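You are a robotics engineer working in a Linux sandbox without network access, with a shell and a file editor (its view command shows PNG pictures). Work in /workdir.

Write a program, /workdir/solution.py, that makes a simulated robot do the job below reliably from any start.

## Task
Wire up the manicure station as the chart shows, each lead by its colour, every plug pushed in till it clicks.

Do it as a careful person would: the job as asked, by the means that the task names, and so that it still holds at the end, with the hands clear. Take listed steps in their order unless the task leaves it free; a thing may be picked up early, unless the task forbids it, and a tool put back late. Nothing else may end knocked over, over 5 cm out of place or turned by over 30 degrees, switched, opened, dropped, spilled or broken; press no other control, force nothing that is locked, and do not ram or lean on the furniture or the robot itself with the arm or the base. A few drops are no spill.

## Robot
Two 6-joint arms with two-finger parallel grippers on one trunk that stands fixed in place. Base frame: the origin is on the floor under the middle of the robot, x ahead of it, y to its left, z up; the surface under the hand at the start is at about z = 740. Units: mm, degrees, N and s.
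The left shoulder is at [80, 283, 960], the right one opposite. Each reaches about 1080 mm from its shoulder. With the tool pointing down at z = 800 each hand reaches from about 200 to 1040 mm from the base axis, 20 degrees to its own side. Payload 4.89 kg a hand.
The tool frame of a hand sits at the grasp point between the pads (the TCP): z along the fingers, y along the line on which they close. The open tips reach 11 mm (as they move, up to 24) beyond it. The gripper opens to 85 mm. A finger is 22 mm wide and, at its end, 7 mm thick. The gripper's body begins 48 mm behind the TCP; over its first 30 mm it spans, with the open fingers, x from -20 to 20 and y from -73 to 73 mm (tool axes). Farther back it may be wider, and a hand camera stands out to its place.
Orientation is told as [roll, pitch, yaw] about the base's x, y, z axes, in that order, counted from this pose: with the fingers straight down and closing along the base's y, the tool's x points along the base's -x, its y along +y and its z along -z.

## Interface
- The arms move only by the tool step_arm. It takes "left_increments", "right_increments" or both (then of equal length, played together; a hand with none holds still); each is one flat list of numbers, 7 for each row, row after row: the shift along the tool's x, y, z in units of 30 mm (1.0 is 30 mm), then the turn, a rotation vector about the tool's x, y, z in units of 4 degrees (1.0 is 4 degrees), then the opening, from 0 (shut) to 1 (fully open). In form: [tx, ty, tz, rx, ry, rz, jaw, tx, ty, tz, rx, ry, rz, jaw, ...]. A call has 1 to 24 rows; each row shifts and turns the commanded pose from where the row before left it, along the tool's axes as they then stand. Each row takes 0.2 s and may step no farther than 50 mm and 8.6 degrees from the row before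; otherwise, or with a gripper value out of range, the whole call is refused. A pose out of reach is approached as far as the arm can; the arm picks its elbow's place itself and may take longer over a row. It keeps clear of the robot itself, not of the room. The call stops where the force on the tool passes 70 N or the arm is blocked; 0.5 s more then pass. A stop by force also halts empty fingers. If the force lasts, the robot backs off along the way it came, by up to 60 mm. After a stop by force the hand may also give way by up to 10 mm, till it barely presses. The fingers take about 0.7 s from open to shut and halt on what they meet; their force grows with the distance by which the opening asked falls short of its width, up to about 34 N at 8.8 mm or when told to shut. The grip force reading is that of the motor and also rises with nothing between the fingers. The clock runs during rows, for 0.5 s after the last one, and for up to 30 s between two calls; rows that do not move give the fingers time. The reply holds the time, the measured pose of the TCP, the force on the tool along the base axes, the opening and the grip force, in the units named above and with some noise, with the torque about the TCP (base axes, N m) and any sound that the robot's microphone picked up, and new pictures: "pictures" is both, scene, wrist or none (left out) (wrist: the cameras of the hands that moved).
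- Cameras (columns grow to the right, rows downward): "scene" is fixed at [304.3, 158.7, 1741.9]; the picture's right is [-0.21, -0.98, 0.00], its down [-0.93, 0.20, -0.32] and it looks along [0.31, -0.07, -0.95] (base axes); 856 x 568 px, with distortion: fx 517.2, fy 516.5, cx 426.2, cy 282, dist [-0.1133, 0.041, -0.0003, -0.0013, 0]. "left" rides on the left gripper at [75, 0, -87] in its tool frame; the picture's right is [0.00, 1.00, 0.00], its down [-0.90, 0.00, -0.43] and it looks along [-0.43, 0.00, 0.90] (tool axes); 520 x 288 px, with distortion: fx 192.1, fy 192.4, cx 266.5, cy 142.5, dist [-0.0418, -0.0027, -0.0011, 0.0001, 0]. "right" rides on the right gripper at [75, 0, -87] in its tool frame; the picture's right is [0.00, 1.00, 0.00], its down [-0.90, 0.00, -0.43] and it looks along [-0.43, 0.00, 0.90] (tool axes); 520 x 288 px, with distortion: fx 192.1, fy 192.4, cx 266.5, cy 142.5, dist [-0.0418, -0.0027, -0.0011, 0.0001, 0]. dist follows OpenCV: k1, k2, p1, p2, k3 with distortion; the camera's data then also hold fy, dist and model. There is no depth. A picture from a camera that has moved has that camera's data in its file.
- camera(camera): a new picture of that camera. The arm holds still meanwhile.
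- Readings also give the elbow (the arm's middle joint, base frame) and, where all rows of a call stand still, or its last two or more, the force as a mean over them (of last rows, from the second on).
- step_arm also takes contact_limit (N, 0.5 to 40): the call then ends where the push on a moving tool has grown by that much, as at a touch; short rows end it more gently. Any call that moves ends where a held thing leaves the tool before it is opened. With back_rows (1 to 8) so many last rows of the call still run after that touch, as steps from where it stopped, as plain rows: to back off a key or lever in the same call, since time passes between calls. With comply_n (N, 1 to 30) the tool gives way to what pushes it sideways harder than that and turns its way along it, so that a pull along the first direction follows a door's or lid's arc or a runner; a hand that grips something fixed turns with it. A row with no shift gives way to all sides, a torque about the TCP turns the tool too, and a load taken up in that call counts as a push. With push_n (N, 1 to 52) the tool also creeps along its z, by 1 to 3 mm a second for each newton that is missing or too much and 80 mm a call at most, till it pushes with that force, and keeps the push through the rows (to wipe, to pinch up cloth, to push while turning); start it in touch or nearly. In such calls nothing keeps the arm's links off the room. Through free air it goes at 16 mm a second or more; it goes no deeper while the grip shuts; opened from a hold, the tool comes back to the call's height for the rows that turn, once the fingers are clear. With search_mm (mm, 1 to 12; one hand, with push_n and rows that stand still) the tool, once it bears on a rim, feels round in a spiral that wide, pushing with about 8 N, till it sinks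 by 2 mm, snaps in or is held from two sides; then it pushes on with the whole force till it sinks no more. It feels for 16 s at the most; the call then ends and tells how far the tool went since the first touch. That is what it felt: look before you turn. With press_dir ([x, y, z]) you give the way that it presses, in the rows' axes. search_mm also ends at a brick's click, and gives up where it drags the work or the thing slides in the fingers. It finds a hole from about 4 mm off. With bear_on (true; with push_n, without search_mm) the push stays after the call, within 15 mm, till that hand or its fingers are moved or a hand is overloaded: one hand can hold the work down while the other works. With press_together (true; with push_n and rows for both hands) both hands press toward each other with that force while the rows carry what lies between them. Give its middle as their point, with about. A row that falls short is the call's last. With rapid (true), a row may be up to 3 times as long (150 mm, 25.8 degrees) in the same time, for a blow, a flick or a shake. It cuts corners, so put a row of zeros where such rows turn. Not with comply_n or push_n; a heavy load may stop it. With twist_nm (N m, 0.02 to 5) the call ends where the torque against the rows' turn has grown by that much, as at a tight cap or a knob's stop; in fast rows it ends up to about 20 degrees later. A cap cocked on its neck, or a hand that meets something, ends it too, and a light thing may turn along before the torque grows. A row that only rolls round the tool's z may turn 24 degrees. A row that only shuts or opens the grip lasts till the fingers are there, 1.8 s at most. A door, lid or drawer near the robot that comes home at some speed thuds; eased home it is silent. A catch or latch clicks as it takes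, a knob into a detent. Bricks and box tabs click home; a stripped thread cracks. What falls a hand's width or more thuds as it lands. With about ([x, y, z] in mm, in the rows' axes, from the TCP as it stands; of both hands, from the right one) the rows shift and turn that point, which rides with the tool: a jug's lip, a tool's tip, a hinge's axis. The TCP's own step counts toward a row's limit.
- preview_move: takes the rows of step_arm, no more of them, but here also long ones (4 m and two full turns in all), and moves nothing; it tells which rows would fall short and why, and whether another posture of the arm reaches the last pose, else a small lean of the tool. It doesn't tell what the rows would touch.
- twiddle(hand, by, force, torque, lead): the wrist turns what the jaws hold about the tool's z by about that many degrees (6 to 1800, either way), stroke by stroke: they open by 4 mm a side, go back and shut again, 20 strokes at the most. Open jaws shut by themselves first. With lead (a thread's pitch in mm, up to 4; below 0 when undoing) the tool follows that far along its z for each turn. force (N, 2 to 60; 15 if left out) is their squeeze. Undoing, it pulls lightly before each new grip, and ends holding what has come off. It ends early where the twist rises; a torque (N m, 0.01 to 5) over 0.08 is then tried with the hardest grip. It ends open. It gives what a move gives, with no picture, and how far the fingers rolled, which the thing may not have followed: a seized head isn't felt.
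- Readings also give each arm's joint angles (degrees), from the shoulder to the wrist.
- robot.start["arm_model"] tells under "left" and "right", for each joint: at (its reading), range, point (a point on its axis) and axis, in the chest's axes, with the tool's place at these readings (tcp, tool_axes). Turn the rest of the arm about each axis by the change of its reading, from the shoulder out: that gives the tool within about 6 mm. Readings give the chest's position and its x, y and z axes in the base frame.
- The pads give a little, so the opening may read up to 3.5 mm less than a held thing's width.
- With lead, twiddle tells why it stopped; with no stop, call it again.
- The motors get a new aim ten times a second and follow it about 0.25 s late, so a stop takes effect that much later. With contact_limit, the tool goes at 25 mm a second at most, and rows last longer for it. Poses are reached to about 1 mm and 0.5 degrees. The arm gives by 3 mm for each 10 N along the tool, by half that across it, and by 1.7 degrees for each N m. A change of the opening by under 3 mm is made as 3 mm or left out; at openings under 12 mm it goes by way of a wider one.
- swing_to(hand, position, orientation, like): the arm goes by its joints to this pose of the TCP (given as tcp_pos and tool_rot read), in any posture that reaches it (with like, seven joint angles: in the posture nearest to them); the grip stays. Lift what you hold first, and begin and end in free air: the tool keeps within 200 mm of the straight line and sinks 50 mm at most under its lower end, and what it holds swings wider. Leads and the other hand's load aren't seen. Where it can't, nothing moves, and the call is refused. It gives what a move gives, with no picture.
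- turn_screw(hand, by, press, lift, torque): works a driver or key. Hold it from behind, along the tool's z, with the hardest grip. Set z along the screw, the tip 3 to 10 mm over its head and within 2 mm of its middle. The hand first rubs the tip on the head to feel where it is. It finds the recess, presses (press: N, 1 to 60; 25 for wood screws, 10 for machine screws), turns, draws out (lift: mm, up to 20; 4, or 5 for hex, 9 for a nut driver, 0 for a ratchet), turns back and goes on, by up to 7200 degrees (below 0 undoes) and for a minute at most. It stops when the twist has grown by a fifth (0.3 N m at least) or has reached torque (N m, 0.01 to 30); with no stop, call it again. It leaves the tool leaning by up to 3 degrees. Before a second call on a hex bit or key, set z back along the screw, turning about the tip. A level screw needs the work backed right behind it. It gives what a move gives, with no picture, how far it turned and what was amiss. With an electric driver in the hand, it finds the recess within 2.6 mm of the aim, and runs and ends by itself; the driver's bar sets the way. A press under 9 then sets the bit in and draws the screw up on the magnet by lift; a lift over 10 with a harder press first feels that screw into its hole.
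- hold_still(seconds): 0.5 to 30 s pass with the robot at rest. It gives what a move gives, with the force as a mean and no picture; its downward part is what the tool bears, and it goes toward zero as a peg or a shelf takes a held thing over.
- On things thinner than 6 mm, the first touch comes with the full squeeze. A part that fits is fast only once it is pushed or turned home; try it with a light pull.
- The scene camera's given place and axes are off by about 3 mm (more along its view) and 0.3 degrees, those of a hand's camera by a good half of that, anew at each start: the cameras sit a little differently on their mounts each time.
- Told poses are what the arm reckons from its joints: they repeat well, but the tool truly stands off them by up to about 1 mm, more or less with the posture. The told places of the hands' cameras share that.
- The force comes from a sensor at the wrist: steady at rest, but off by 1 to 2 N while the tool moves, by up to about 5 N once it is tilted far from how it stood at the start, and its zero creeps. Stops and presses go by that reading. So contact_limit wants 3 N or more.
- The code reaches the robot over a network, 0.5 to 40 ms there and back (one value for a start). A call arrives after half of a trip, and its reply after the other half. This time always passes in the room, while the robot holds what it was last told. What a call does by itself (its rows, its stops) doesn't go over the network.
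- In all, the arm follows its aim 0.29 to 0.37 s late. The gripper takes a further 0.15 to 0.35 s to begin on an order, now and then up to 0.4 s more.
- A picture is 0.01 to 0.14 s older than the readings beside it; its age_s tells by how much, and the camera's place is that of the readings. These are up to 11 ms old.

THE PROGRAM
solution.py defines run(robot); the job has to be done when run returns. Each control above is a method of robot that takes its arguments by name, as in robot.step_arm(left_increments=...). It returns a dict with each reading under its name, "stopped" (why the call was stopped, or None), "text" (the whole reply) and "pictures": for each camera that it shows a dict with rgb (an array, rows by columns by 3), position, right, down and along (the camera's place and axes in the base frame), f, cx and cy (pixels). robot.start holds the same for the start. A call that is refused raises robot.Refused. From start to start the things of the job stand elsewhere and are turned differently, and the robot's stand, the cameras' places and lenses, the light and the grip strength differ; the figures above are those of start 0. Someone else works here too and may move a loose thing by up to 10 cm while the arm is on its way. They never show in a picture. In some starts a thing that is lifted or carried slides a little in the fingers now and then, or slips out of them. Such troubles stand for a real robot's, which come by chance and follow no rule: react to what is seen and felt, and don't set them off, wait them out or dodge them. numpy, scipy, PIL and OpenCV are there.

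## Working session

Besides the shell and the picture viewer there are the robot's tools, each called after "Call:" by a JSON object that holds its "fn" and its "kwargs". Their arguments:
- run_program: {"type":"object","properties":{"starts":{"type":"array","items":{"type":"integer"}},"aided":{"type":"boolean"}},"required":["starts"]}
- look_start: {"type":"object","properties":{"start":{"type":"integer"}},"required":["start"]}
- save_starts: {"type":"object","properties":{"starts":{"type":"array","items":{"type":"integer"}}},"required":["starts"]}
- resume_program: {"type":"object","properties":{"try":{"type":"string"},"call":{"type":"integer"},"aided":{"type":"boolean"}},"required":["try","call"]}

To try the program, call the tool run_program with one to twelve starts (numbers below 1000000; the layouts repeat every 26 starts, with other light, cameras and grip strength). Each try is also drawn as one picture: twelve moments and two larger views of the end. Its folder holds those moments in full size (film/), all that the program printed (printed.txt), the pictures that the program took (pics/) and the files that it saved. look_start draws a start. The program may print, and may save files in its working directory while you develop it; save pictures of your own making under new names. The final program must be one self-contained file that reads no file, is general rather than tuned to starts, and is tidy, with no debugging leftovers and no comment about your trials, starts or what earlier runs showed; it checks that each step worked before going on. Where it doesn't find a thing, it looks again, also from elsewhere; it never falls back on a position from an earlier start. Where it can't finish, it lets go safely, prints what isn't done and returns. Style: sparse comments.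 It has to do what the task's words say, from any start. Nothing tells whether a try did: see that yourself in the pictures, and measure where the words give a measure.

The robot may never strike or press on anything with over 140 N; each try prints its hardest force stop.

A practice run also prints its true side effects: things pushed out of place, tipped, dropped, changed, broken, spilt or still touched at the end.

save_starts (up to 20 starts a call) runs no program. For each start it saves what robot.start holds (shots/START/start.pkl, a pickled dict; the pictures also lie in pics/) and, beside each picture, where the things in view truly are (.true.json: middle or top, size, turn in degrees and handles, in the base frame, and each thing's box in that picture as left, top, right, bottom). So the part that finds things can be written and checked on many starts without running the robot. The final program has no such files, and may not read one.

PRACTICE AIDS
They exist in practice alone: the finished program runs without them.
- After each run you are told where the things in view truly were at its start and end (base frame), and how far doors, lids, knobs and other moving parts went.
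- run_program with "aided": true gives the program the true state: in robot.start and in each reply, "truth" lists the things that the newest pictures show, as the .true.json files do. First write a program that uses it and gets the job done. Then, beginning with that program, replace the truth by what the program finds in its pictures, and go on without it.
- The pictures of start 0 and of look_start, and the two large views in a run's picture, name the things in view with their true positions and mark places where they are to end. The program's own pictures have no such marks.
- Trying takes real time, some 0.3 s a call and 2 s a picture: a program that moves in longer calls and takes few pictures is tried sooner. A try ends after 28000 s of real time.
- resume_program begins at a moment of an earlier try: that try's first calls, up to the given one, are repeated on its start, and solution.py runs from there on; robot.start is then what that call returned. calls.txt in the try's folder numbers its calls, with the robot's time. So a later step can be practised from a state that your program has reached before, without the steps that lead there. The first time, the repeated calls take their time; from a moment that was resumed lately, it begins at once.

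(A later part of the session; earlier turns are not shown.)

View /workdir/runs/047_start182/film.png

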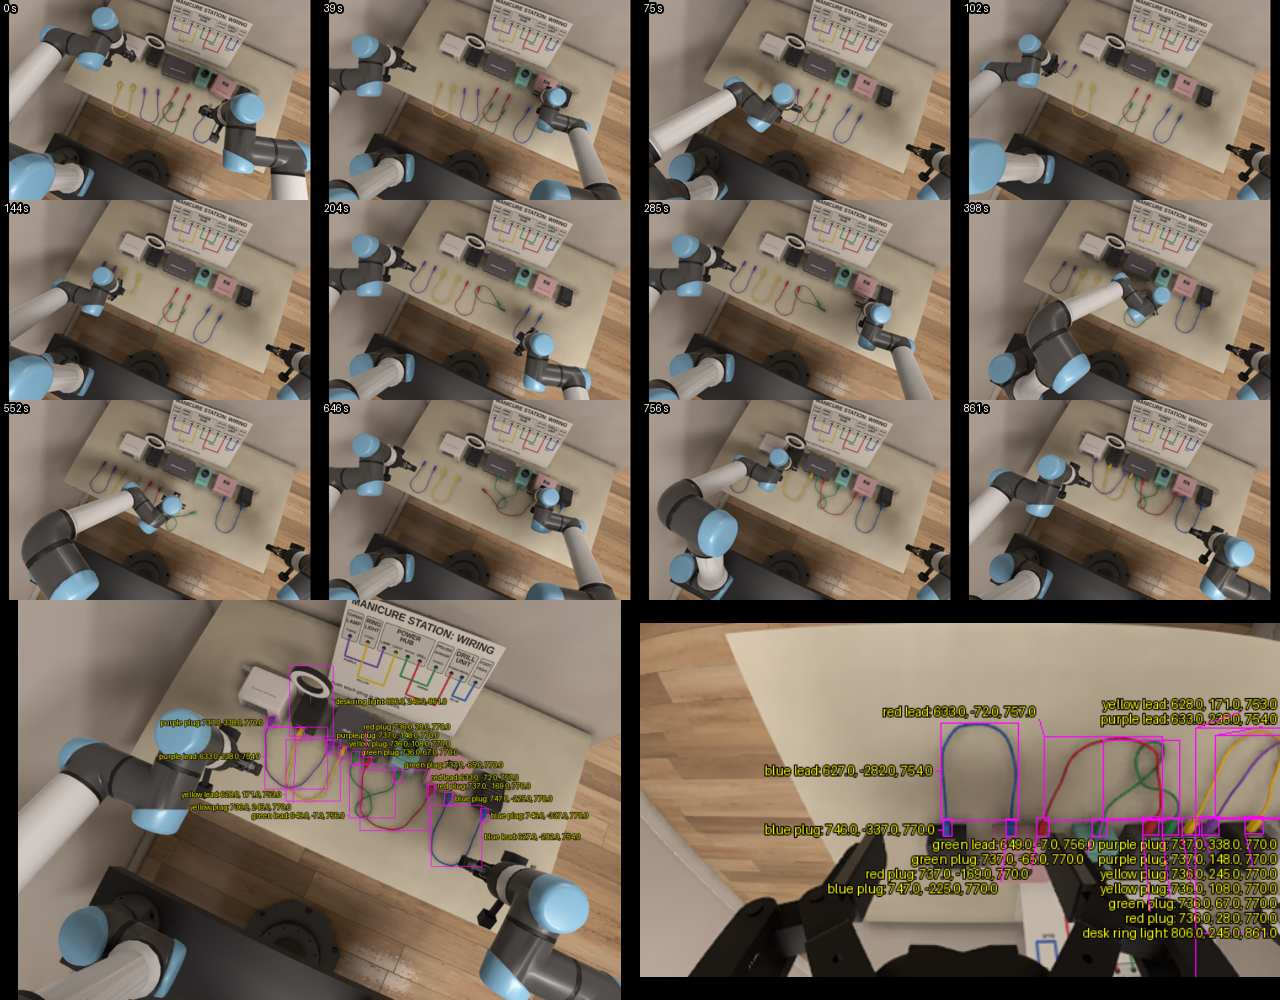

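```bash
cd /workdir && cmp solution.py final_v5.py && echo same && wc -l solution.py && ls src && grep -n "open(\|np.load\|imwrite\|truth\|pickle" solution.py | head
```

```text
same
1524 solution.py
a_geom.py
b_devices.py
c_faces.py
d_plugs.py
e_arm.py
f_grips.py
g_task.py
z_debug.py
```

```bash
cd /workdir && sed -n 1,420p solution.py
```

```text
"""Wire up the manicure station: five leads, ten plugs, each pushed in till it clicks."""
from collections import Counter, namedtuple
from contextlib import contextmanager
from dataclasses import dataclass, replace
from functools import cached_property

import cv2
import numpy as np
from scipy import ndimage, optimize
from scipy.spatial.transform import Rotation

TABLE = 740.0
UP = np.array([0.0, 0.0, 1.0])
FINGERS_DOWN = np.diag([-1.0, 1.0, -1.0])
FULL_OPENING = 85.0
PAD_HALF = 11.0

# log(red/green) and log(blue/green) of each lead, against the table's colour
LEAD_TINTS = {"purple": (0.42, 0.87), "yellow": (0.15, -1.2), "green": (-0.79, -0.36),
              "red": (1.14, 0.17), "blue": (-0.48, 0.72)}


def heading(yaw):
    return np.array([np.cos(np.radians(yaw)), np.sin(np.radians(yaw)), 0.0])


def frame(yaw):
    """Rows: ahead, left and up for something that points along yaw."""
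    return np.array([heading(yaw), heading(yaw + 90), UP])


def orientation(roll, pitch, yaw):
    return Rotation.from_euler("xyz", [roll, pitch, yaw], degrees=True).as_matrix() @ FINGERS_DOWN


def wrap(angle):
    return (angle + 180) % 360 - 180


def lattice(xs, ys, zs):
    return np.stack(np.meshgrid(xs, ys, zs, indexing="ij"), -1).astype(float)


def corners(xs, ys, zs):
    return lattice(xs, ys, zs).reshape(-1, 3)


def tip_reach(opening):
    """How far the finger tips stand beyond the TCP."""
    return np.sqrt(57.0 ** 2 - (opening / 2 - 5) ** 2) - 32.6


@dataclass
class Pose:
    """A place and a heading, with how well they matched the pictures."""
    place: np.ndarray
    yaw: float
    score: float = 0.0

    def at(self, points):
        return self.place + np.asarray(points) @ frame(self.yaw)

    def local(self, points):
        return (np.asarray(points) - self.place) @ frame(self.yaw).T


class View:
    """A picture together with the camera that took it."""

    def __init__(self, picture, tcp=None, tool=None, opening=FULL_OPENING, shift=(0, 0, 0)):
        self.rgb = np.asarray(picture["rgb"], np.float32)
        self.axes = np.array([picture[k] for k in ("right", "down", "along")], float)
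        self.position = np.asarray(picture["position"], float) + np.asarray(shift) @ self.axes
        self.focal = np.array([picture["f"], picture.get("fy", picture["f"])])
        self.centre = np.array([picture["cx"], picture["cy"]]) - 0.5
        self.dist = np.asarray(picture.get("dist", np.zeros(5)), float)
        self.tcp, self.tool, self.opening = tcp, tool, opening
        self.grey = self.rgb.mean(2)
        self.clear = self._clear_of_gripper()
        colour = (cv2.GaussianBlur(self.rgb, (0, 0), 0.65) + 2) / self._table_colour()
        self.tint = np.log(colour[..., [0, 2]] / colour[..., [1]]).astype(np.float32)
        self.light = colour.mean(2).astype(np.float32)

    @cached_property
    def leads(self):
        """For each colour, how far each pixel's tint goes from the table's toward it: about 1 on that lead."""
        images = {}
        for colour, (red, blue) in LEAD_TINTS.items():
            size = red ** 2 + blue ** 2
            along, across = self.tint @ [red, blue] / size, np.abs(self.tint @ [-blue, red]) / size
            astray = np.maximum(across - 0.1 - 0.15 * along, 0)
            images[colour] = np.clip(along - 2.5 * astray, 0, 1).astype(np.float32)
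        return images

    def other_leads(self, colour):
        return np.max([image for other, image in self.leads.items() if other != colour], 0)

    @cached_property
    def any_lead(self):
        return self.other_leads(None)

    @cached_property
    def uncovered(self):
        leads = ndimage.binary_opening(self.any_lead > 0.5)
        return self.clear * ~ndimage.binary_dilation(leads, iterations=2)

    def project(self, points):
        q = (np.asarray(points) - self.position) @ self.axes.T
        depth = np.maximum(q[..., 2], 1.0)
        x, y = np.clip(q[..., 0] / depth, -1.9, 1.9), np.clip(q[..., 1] / depth, -1.2, 1.2)
        k1, k2, p1, p2, k3 = self.dist
        r = x * x + y * y
        radial = 1 + r * (k1 + r * (k2 + r * k3))
        u = x * radial + 2 * p1 * x * y + p2 * (r + 2 * x * x)
        v = y * radial + p1 * (r + 2 * y * y) + 2 * p2 * x * y
        return np.stack([u, v], -1) * self.focal + self.centre

    def from_tool(self, points):
        return self.tcp + np.asarray(points) @ self.tool.T

    def sample(self, image, points):
        return read_pixels(image, self.project(points))

    def _clear_of_gripper(self):
        clear = np.ones(self.grey.shape, np.uint8)
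        if self.tcp is not None:
            half, tip = self.opening / 2, tip_reach(self.opening)
            for side in (-1, 1):
                pad = np.vstack([corners((-11, 11), (half, half + 7), (tip, tip - 38)),
                                 corners((-11, 11), (half + 15,), (tip - 10, tip - 38))])
                link = np.vstack([corners((-14, 14), (half + 5, half + 30), (tip - 38,)),
                                  corners((-14, 16), (7 + half * 0.2, 56 + half * 0.3), (-66,))])
                palm = corners((-17, 18), (0, 28), (-58, -70))
                for part in (pad, link, palm):
                    outline = self.project(self.from_tool(part * [1, side, 1]))
                    cv2.fillConvexPoly(clear, cv2.convexHull(outline.round().astype(np.int32)), 0)
            clear = cv2.erode(clear, np.ones((3, 3), np.uint8))
        return clear.astype(np.float32)

    def _table_colour(self):
        """The commonest light, slightly warm colour: the table top."""
        pixels = cv2.blur(self.rgb, (5, 5))[::3, ::3][self.clear[::3, ::3] > 0] + 1
        pixels = pixels[pixels.mean(1) > 0.55 * np.percentile(pixels.mean(1), 90)]
        tint = np.log(pixels[:, [0, 2]] / pixels[:, [1]])
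        counts, *edges = np.histogram2d(*tint.T, bins=(40, 50), range=((-0.2, 0.3), (-0.55, 0.05)))
        peak = np.unravel_index(ndimage.gaussian_filter(counts, 1.5).argmax(), counts.shape)
        near = np.linalg.norm(tint - [e[i] + 0.006 for e, i in zip(edges, peak)], axis=1) < 0.05
        return np.median(pixels[near] if near.any() else pixels, 0)


def read_pixels(image, pixels):
    flat = np.asarray(pixels, np.float32).reshape(-1, 2)
    grid = np.zeros((-(-len(flat) // 512) * 512, 2), np.float32)
    grid[:len(flat)] = flat
    values = cv2.remap(image, grid.reshape(-1, 512, 2), None, cv2.INTER_LINEAR)
    return values.reshape(len(grid), -1)[:len(flat)].reshape(pixels.shape[:-1] + image.shape[2:])


def finger_edges(view):
    """Points on the outline of the open pads, in the tool frame, with their edge's direction."""
    half = view.opening / 2
    edges = (((-11, half, -18), (-11, half, 6), 10),
             ((-5, half - 0.3, 10.5), (6, half - 0.3, 10.5), 7),
             ((11, half + 0.8, 9.3), (11, half + 3, 9.3), 5))
    for side in (-1, 1):
        for start, end, count in edges:
            start, end = np.array(start) * [1, side, 1], np.array(end) * [1, side, 1]
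            for share in np.linspace(0, 1, count):
                yield start + share * (end - start), end - start


def camera_shift(views):
    """Where a hand camera truly sits, in its own axes, from the outline of the open fingers."""
    steps = np.arange(-9, 9.1, 0.25)
    rows = []
    for view in views:
        for point, direction in finger_edges(view):
            place = view.from_tool(point)
            pixel = view.project(place)
            tangent = view.project(view.from_tool(point + 0.01 * direction)) - pixel
            normal = np.array([tangent[1], -tangent[0]]) / np.linalg.norm(tangent)
            inside = view.project(view.from_tool([0, np.sign(point[1]) * (view.opening / 2 + 3), -10]))
            normal *= np.sign(normal @ (pixel - inside))
            slope = ndimage.gaussian_filter1d(read_pixels(view.grey, pixel + np.outer(steps, normal)), 3, order=1)
            peak = np.argmax(slope)
            if 4 <= peak < len(steps) - 4 and slope[peak] > 0.02 * np.percentile(view.grey[::8, ::8], 70):
                top = np.maximum(slope[peak - 4:peak + 5] - 0.6 * slope[peak], 0)
                moves = [normal @ (view.project(place - axis) - pixel) for axis in view.axes]
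                rows.append(moves + [top @ steps[peak - 4:peak + 5] / top.sum()])
    if len(rows) < 20:
        return np.zeros(3)
    rows = np.array(rows)
    fit = optimize.least_squares(lambda s: np.append(rows[:, :3] @ s - rows[:, 3], s / 5), np.zeros(3),
                                 loss="soft_l1", f_scale=0.25)
    return fit.x


SOCKET_Z = TABLE + 30
LABEL_HEIGHT = 45.0
DEPTH = 110.0

# tint: log(red/green) and log(blue/green) against the table; light: range of brightness against the table
Kind = namedtuple("Kind", "width height depth tint light sockets")
KINDS = {
    "curing lamp": Kind(140, 76, 110, (-0.02, 0.10), (0.55, 3.0), ((-47.5, "POWER"),)),
    "ring light": Kind(70, 55, 110, (-0.02, 0.09), (0.0, 0.42), ((0, "POWER"),)),
    "power hub": Kind(165, 55, 110, (-0.02, 0.18), (0.24, 0.8),
                      ((60, "LAMP"), (20, "LIGHT"), (-20, "SHAKER"), (-60, "DRILL"))),
    "polish shaker": Kind(74, 56, 110, (-0.4, 0.05), (0.4, 3.0), ((0, "POWER"),)),
    "drill unit": Kind(118, 60, 110, (0.19, 0.11), (0.5, 3.0), ((28, "POWER"), (-28, "PEDAL"))),
    "foot pedal": Kind(70, 55, 50, (-0.02, 0.09), (0.0, 0.5), ((0, "SIGNAL"),)),
}


def likeness(view, kind):
    tint, light = (cv2.medianBlur(image, 5) for image in (view.tint, view.light))
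    spread = (0.07 + 0.15 * abs(kind.tint[0]), 0.065)
    hue = np.exp(-0.5 * (((tint - kind.tint) / spread) ** 2).sum(2))
    low, high = kind.light
    within = np.clip((light - low) / 0.1 + 0.5, 0, 1) * np.clip((high - light) / 0.1 + 0.5, 0, 1)
    return (hue * within).astype(np.float32)


def plan_map(views, images, points):
    """The images' values at these points, the nearer views counting more."""
    total, weight = 0, 1e-3
    for view, image in zip(views, images):
        seen = view.sample(view.clear, points) * (300 / np.linalg.norm(points - view.position, axis=-1)) ** 4
        total, weight = total + seen * view.sample(image, points), weight + seen
    return (total / weight).astype(np.float32)


def device_candidates(views, kind, cell=3.0):
    """Places where something of this colour and size stands; a pose is the foot of its front's middle."""
    xs, ys = np.arange(600, 1200, cell), np.arange(-620, 660, cell)
    plane = lattice(xs, ys, TABLE)[:, :, 0]
    matches = [likeness(view, kind) for view in views]
    foot, top = (plan_map(views, matches, plane + UP * height) for height in (0, kind.height))
    offsets = np.arange(-50, 51) * cell
    yaws = np.arange(-21, 22, 3)
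    scores = []
    for yaw in yaws:
        local = lattice(offsets, offsets, 0)[:, :, 0] @ frame(yaw).T
        ahead, aside = local[..., 0], np.abs(local[..., 1]) - kind.width / 2

        def mean_over(image, start, end, beside=False):
            part = (ahead >= start) & (ahead < end) & ((aside >= 0) & (aside < 12) if beside else aside < 0)
            return cv2.filter2D(image, -1, (part / part.sum()).astype(np.float32), borderType=cv2.BORDER_CONSTANT)

        scores.append(mean_over(top, 0, kind.depth) - 0.7 * mean_over(top, 0, kind.depth, True)
                      - 0.3 * mean_over(top, DEPTH, DEPTH + 15)
                      + 0.5 * (mean_over(foot, 0, 25) - mean_over(foot, -20, 0)))
    best, turn = np.max(scores, 0), np.argmax(scores, 0)
    peaks = np.argwhere((best == ndimage.maximum_filter(best, 25)) & (best > 0.15))
    found = [Pose(np.array([xs[i], ys[j], TABLE]), float(yaws[turn[i, j]]), float(best[i, j])) for i, j in peaks]
    return sorted(found, key=lambda pose: -pose.score)[:12]


def find_devices(views):
    """The best choice of candidates that keeps the devices in their order, from left to right."""
    rows = [((), 0.0)]
    for name, kind in KINDS.items():
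        candidates = device_candidates(views, kind)
        longer = list(rows)
        for chosen, score in rows:
            for pose in candidates:
                if not chosen or adjoin(KINDS[chosen[-1][0]], chosen[-1][1], kind, pose):
                    longer.append((chosen + ((name, pose),), score + pose.score))
        rows = sorted(longer, key=lambda row: -row[1])[:80]
    return dict(rows[0][0])


def adjoin(left_kind, left, right_kind, right):
    """Whether two devices can be neighbours: side by side, or one partly behind the other."""
    ahead, aside = abs(left.place[0] - right.place[0]), left.place[1] - right.place[1]
    gap = aside - (left_kind.width + right_kind.width) / 2
    return ahead < 180 and gap < 160 and (gap > -12 or (aside > -30 and ahead > DEPTH - 10))


PRINT_PROUD = 1.8
WINDOW_ASIDE = np.arange(18.0, -18.5, -1)
WINDOW_UP = np.arange(51.0, 19.5, -1)


def socket_pattern(label, dark, empty):
    """A label, and its socket if that is empty, as they show on a dark or a light front."""
    fine = 4
    canvas = np.zeros((len(WINDOW_UP) * fine, len(WINDOW_ASIDE) * fine), np.float32)
    text = np.zeros((80, 400), np.uint8)
    cv2.putText(text, label, (10, 60), cv2.FONT_HERSHEY_SIMPLEX, 1.8, 1, 7)
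    text = text[ndimage.find_objects(text)[0]].astype(np.float32)
    width, height = 122, 2 * round(min(7.5, 34 / len(label)) * fine / 2)
    top, left = int((WINDOW_UP[0] + 0.5 - LABEL_HEIGHT) * fine) - height // 2, (canvas.shape[1] - width) // 2
    canvas[top:top + height, left:left + width] = cv2.resize(text, (width, height), interpolation=cv2.INTER_AREA)
    canvas *= 1.0 if dark else -0.5
    rows, columns = np.indices(canvas.shape) / fine + 0.5 / fine - 0.5
    radius = np.hypot(rows - (WINDOW_UP[0] + TABLE - SOCKET_Z), columns - WINDOW_ASIDE[0])
    if empty:
        canvas[radius < 4.0] = 0.6 if dark else 0.0
        canvas[radius < 3.2] = -0.5 if dark else -1.2
    pattern = cv2.resize(canvas, None, fx=1 / fine, fy=1 / fine, interpolation=cv2.INTER_AREA)
    return cv2.GaussianBlur(pattern, (0, 0), 0.8)


def peak_offset(values, index):
    if not 0 < index < len(values) - 1:
        return 0.0
    before, top, after = values[index - 1:index + 2]
    return float(np.clip(0.5 * (before - after) / min(before - 2 * top + after, -1e-9), -0.5, 0.5))


def match_front(views, kind, filled, guess, ahead, aside):
    """Slide a front's labels and sockets over the pictures, up to so far ahead and aside."""
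    aheads, asides = np.arange(-ahead, ahead + 0.5), np.arange(aside, -aside - 0.5, -1)
    strip_aside = np.arange(aside + WINDOW_ASIDE[0], -aside - WINDOW_ASIDE[0] - 0.5, -1)
    grid = lattice(aheads, strip_aside, WINDOW_UP).swapaxes(1, 2)
    both, in_picture, in_pattern = np.zeros((3, len(aheads), len(asides)))
    whole = 0
    for view in views:
        usable = view.uncovered
        shade = np.log(view.grey + 3)
        shade -= cv2.GaussianBlur(shade * usable, (0, 0), 8) / (cv2.GaussianBlur(usable, (0, 0), 8) + 1e-3)
        for offset, label in kind.sockets:
            pattern = socket_pattern(label, kind.light[1] < 1, label not in filled)
            points = guess.at(grid + [-PRINT_PROUD, offset, 0])
            seen, image = view.sample(usable, points), view.sample(shade, points)

            def total(strips, kernel=np.ones_like(pattern)):
                return np.array([cv2.matchTemplate(strip, kernel, cv2.TM_CCORR)[0] for strip in strips])

            count, image_sum, pattern_sum = total(seen) + 1e-3, total(seen * image), total(seen, pattern)
            both += total(seen * image, pattern) - image_sum * pattern_sum / count
            in_picture += total(seen * image ** 2) - image_sum ** 2 / count
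            in_pattern += total(seen, pattern ** 2) - pattern_sum ** 2 / count
            whole = max(whole, pattern.var() * pattern.size)
    scores = both / np.sqrt(np.maximum(in_picture, 0.5) * np.maximum(in_pattern, 0.5 * whole))
    i, j = np.unravel_index(scores.argmax(), scores.shape)
    shift = [aheads[i] + peak_offset(scores[:, j], i), asides[j] - peak_offset(scores[i], j), 0]
    return Pose(guess.at(shift), guess.yaw, float(scores[i, j]))


def turn_front(views, kind, pose, span):
    """Turn a front about its sockets till its lower edge shows sharpest."""
    pivot = np.array([0, np.mean([offset for offset, _ in kind.sockets]), 0])
    strip = lattice(0, np.arange(-kind.width / 2 + 5, kind.width / 2 - 4), np.arange(-7, 8, 0.5))[0].swapaxes(0, 1)
    yaws = pose.yaw + np.arange(-span, span + 0.5)
    poses = [Pose(pose.at(pivot) - pivot @ frame(yaw), yaw, pose.score) for yaw in yaws]
    sharpness = np.zeros(len(yaws))
    for view in views:
        usable, shade = view.uncovered, np.log(view.rgb + 3)
        for i, turned in enumerate(poses):
            points = turned.at(strip)
            seen = view.sample(usable, points).min(0)
            steps = np.einsum("rck,c->rk", np.diff(view.sample(shade, points), axis=0), seen) / len(seen)
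            sharpness[i] += (steps ** 2).sum()
    i = sharpness.argmax()
    yaw = yaws[i] + peak_offset(sharpness, i)
    return Pose(pose.at(pivot) - pivot @ frame(yaw), float(yaw), pose.score)


def fit_front(views, kind, filled, guess, reach=16, span=14):
    pose = match_front(views, kind, filled, guess, reach, reach)
    for turn in (span, 3):
        pose = match_front(views, kind, filled, turn_front(views, kind, pose, turn), 4, 4)
    return pose


PLUG_HALF = 6.5
BODY_HALF = 14.0
PLUG_Z = TABLE + PLUG_HALF
CABLE_Z = TABLE + 2.0
PINS = {"purple": 10.0, "yellow": 10.0, "green": 10.0, "red": 10.0, "blue": 30.0}
BODY = np.vstack([corners((-x, x), (-y, y), (-z, z))
                  for x, y, z in ((14, 4.8, 4.8), (12.3, 6.5, 4.8), (12.3, 4.8, 6.5))])
SLEEVE = np.vstack([corners((-BODY_HALF,), (-3, 3), (-3, 3)), corners((-BODY_HALF - 11,), (-2, 2), (-2, 2))])
TAIL = np.vstack([SLEEVE, corners((-BODY_HALF - 19,), (-2, 2), (-3, 1))])


def distance_outside(pixels, outline):
    """Signed distance from each pixel to the convex hull of the outline's points."""
    hull = outline[cv2.convexHull(outline.astype(np.float32), returnPoints=False)[:, 0]]
    edges = np.roll(hull, -1, 0) - hull
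    normals = np.stack([edges[:, 1], -edges[:, 0]], 1) / (np.linalg.norm(edges, axis=1, keepdims=True) + 1e-9)
    return (pixels @ normals.T - (hull * normals).sum(1)).max(-1)


class Silhouette:
    """One lead's colour in one picture, within a margin round the pose that its plug is thought to have."""

    def __init__(self, view, colour, pose, margin, held=False):
        self.view = view
        own = view.leads[colour]
        pixels = np.indices(own.shape)[::-1].transpose(1, 2, 0).astype(float)
        outline = view.project(pose.at(np.vstack([BODY, SLEEVE])))
        scale = view.focal[0] / max((pose.place - view.position) @ view.axes[2], 1.0)
        near = (distance_outside(pixels, outline) < margin * scale + 1) & (held | (view.clear > 0))
        near &= ~ndimage.binary_dilation(view.other_leads(colour) > np.maximum(own, 0.4))
        near &= distance_outside(pixels, view.project(pose.at(corners((-BODY_HALF - 10, -60), (-7, 7), (-7, 3))))) > 0
        level = np.percentile(own[near], 93) if near.any() else 1.0
        self.pixels = pixels[near]
        self.values = np.clip((own[near] / max(level, 0.5) - 0.15) / 0.7, 0, 1)
        self.area = self.values.sum()

    def misfit(self, to_world):
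        outside = np.minimum(*(distance_outside(self.pixels, self.view.project(to_world(part)))
                               for part in (BODY, SLEEVE)))
        return np.clip(0.5 - outside / 3, 0, 1) - self.values


def minimise(misfit, start):
    """Least squares in millimetres and degrees, with slopes taken over a fifth of one."""
    def slopes(values):
        return np.stack([misfit(values + step) - misfit(values - step) for step in 0.1 * np.eye(len(start))], 1) / 0.2

    return optimize.least_squares(misfit, np.array(start, float), slopes, max_nfev=20, xtol=1e-5, ftol=1e-4)


def plug_candidates(view, colour, place):
    """Poses near a place at which a plug's body, its tail and the bare table round them suit the picture."""
    reach, size = 16, 38
```

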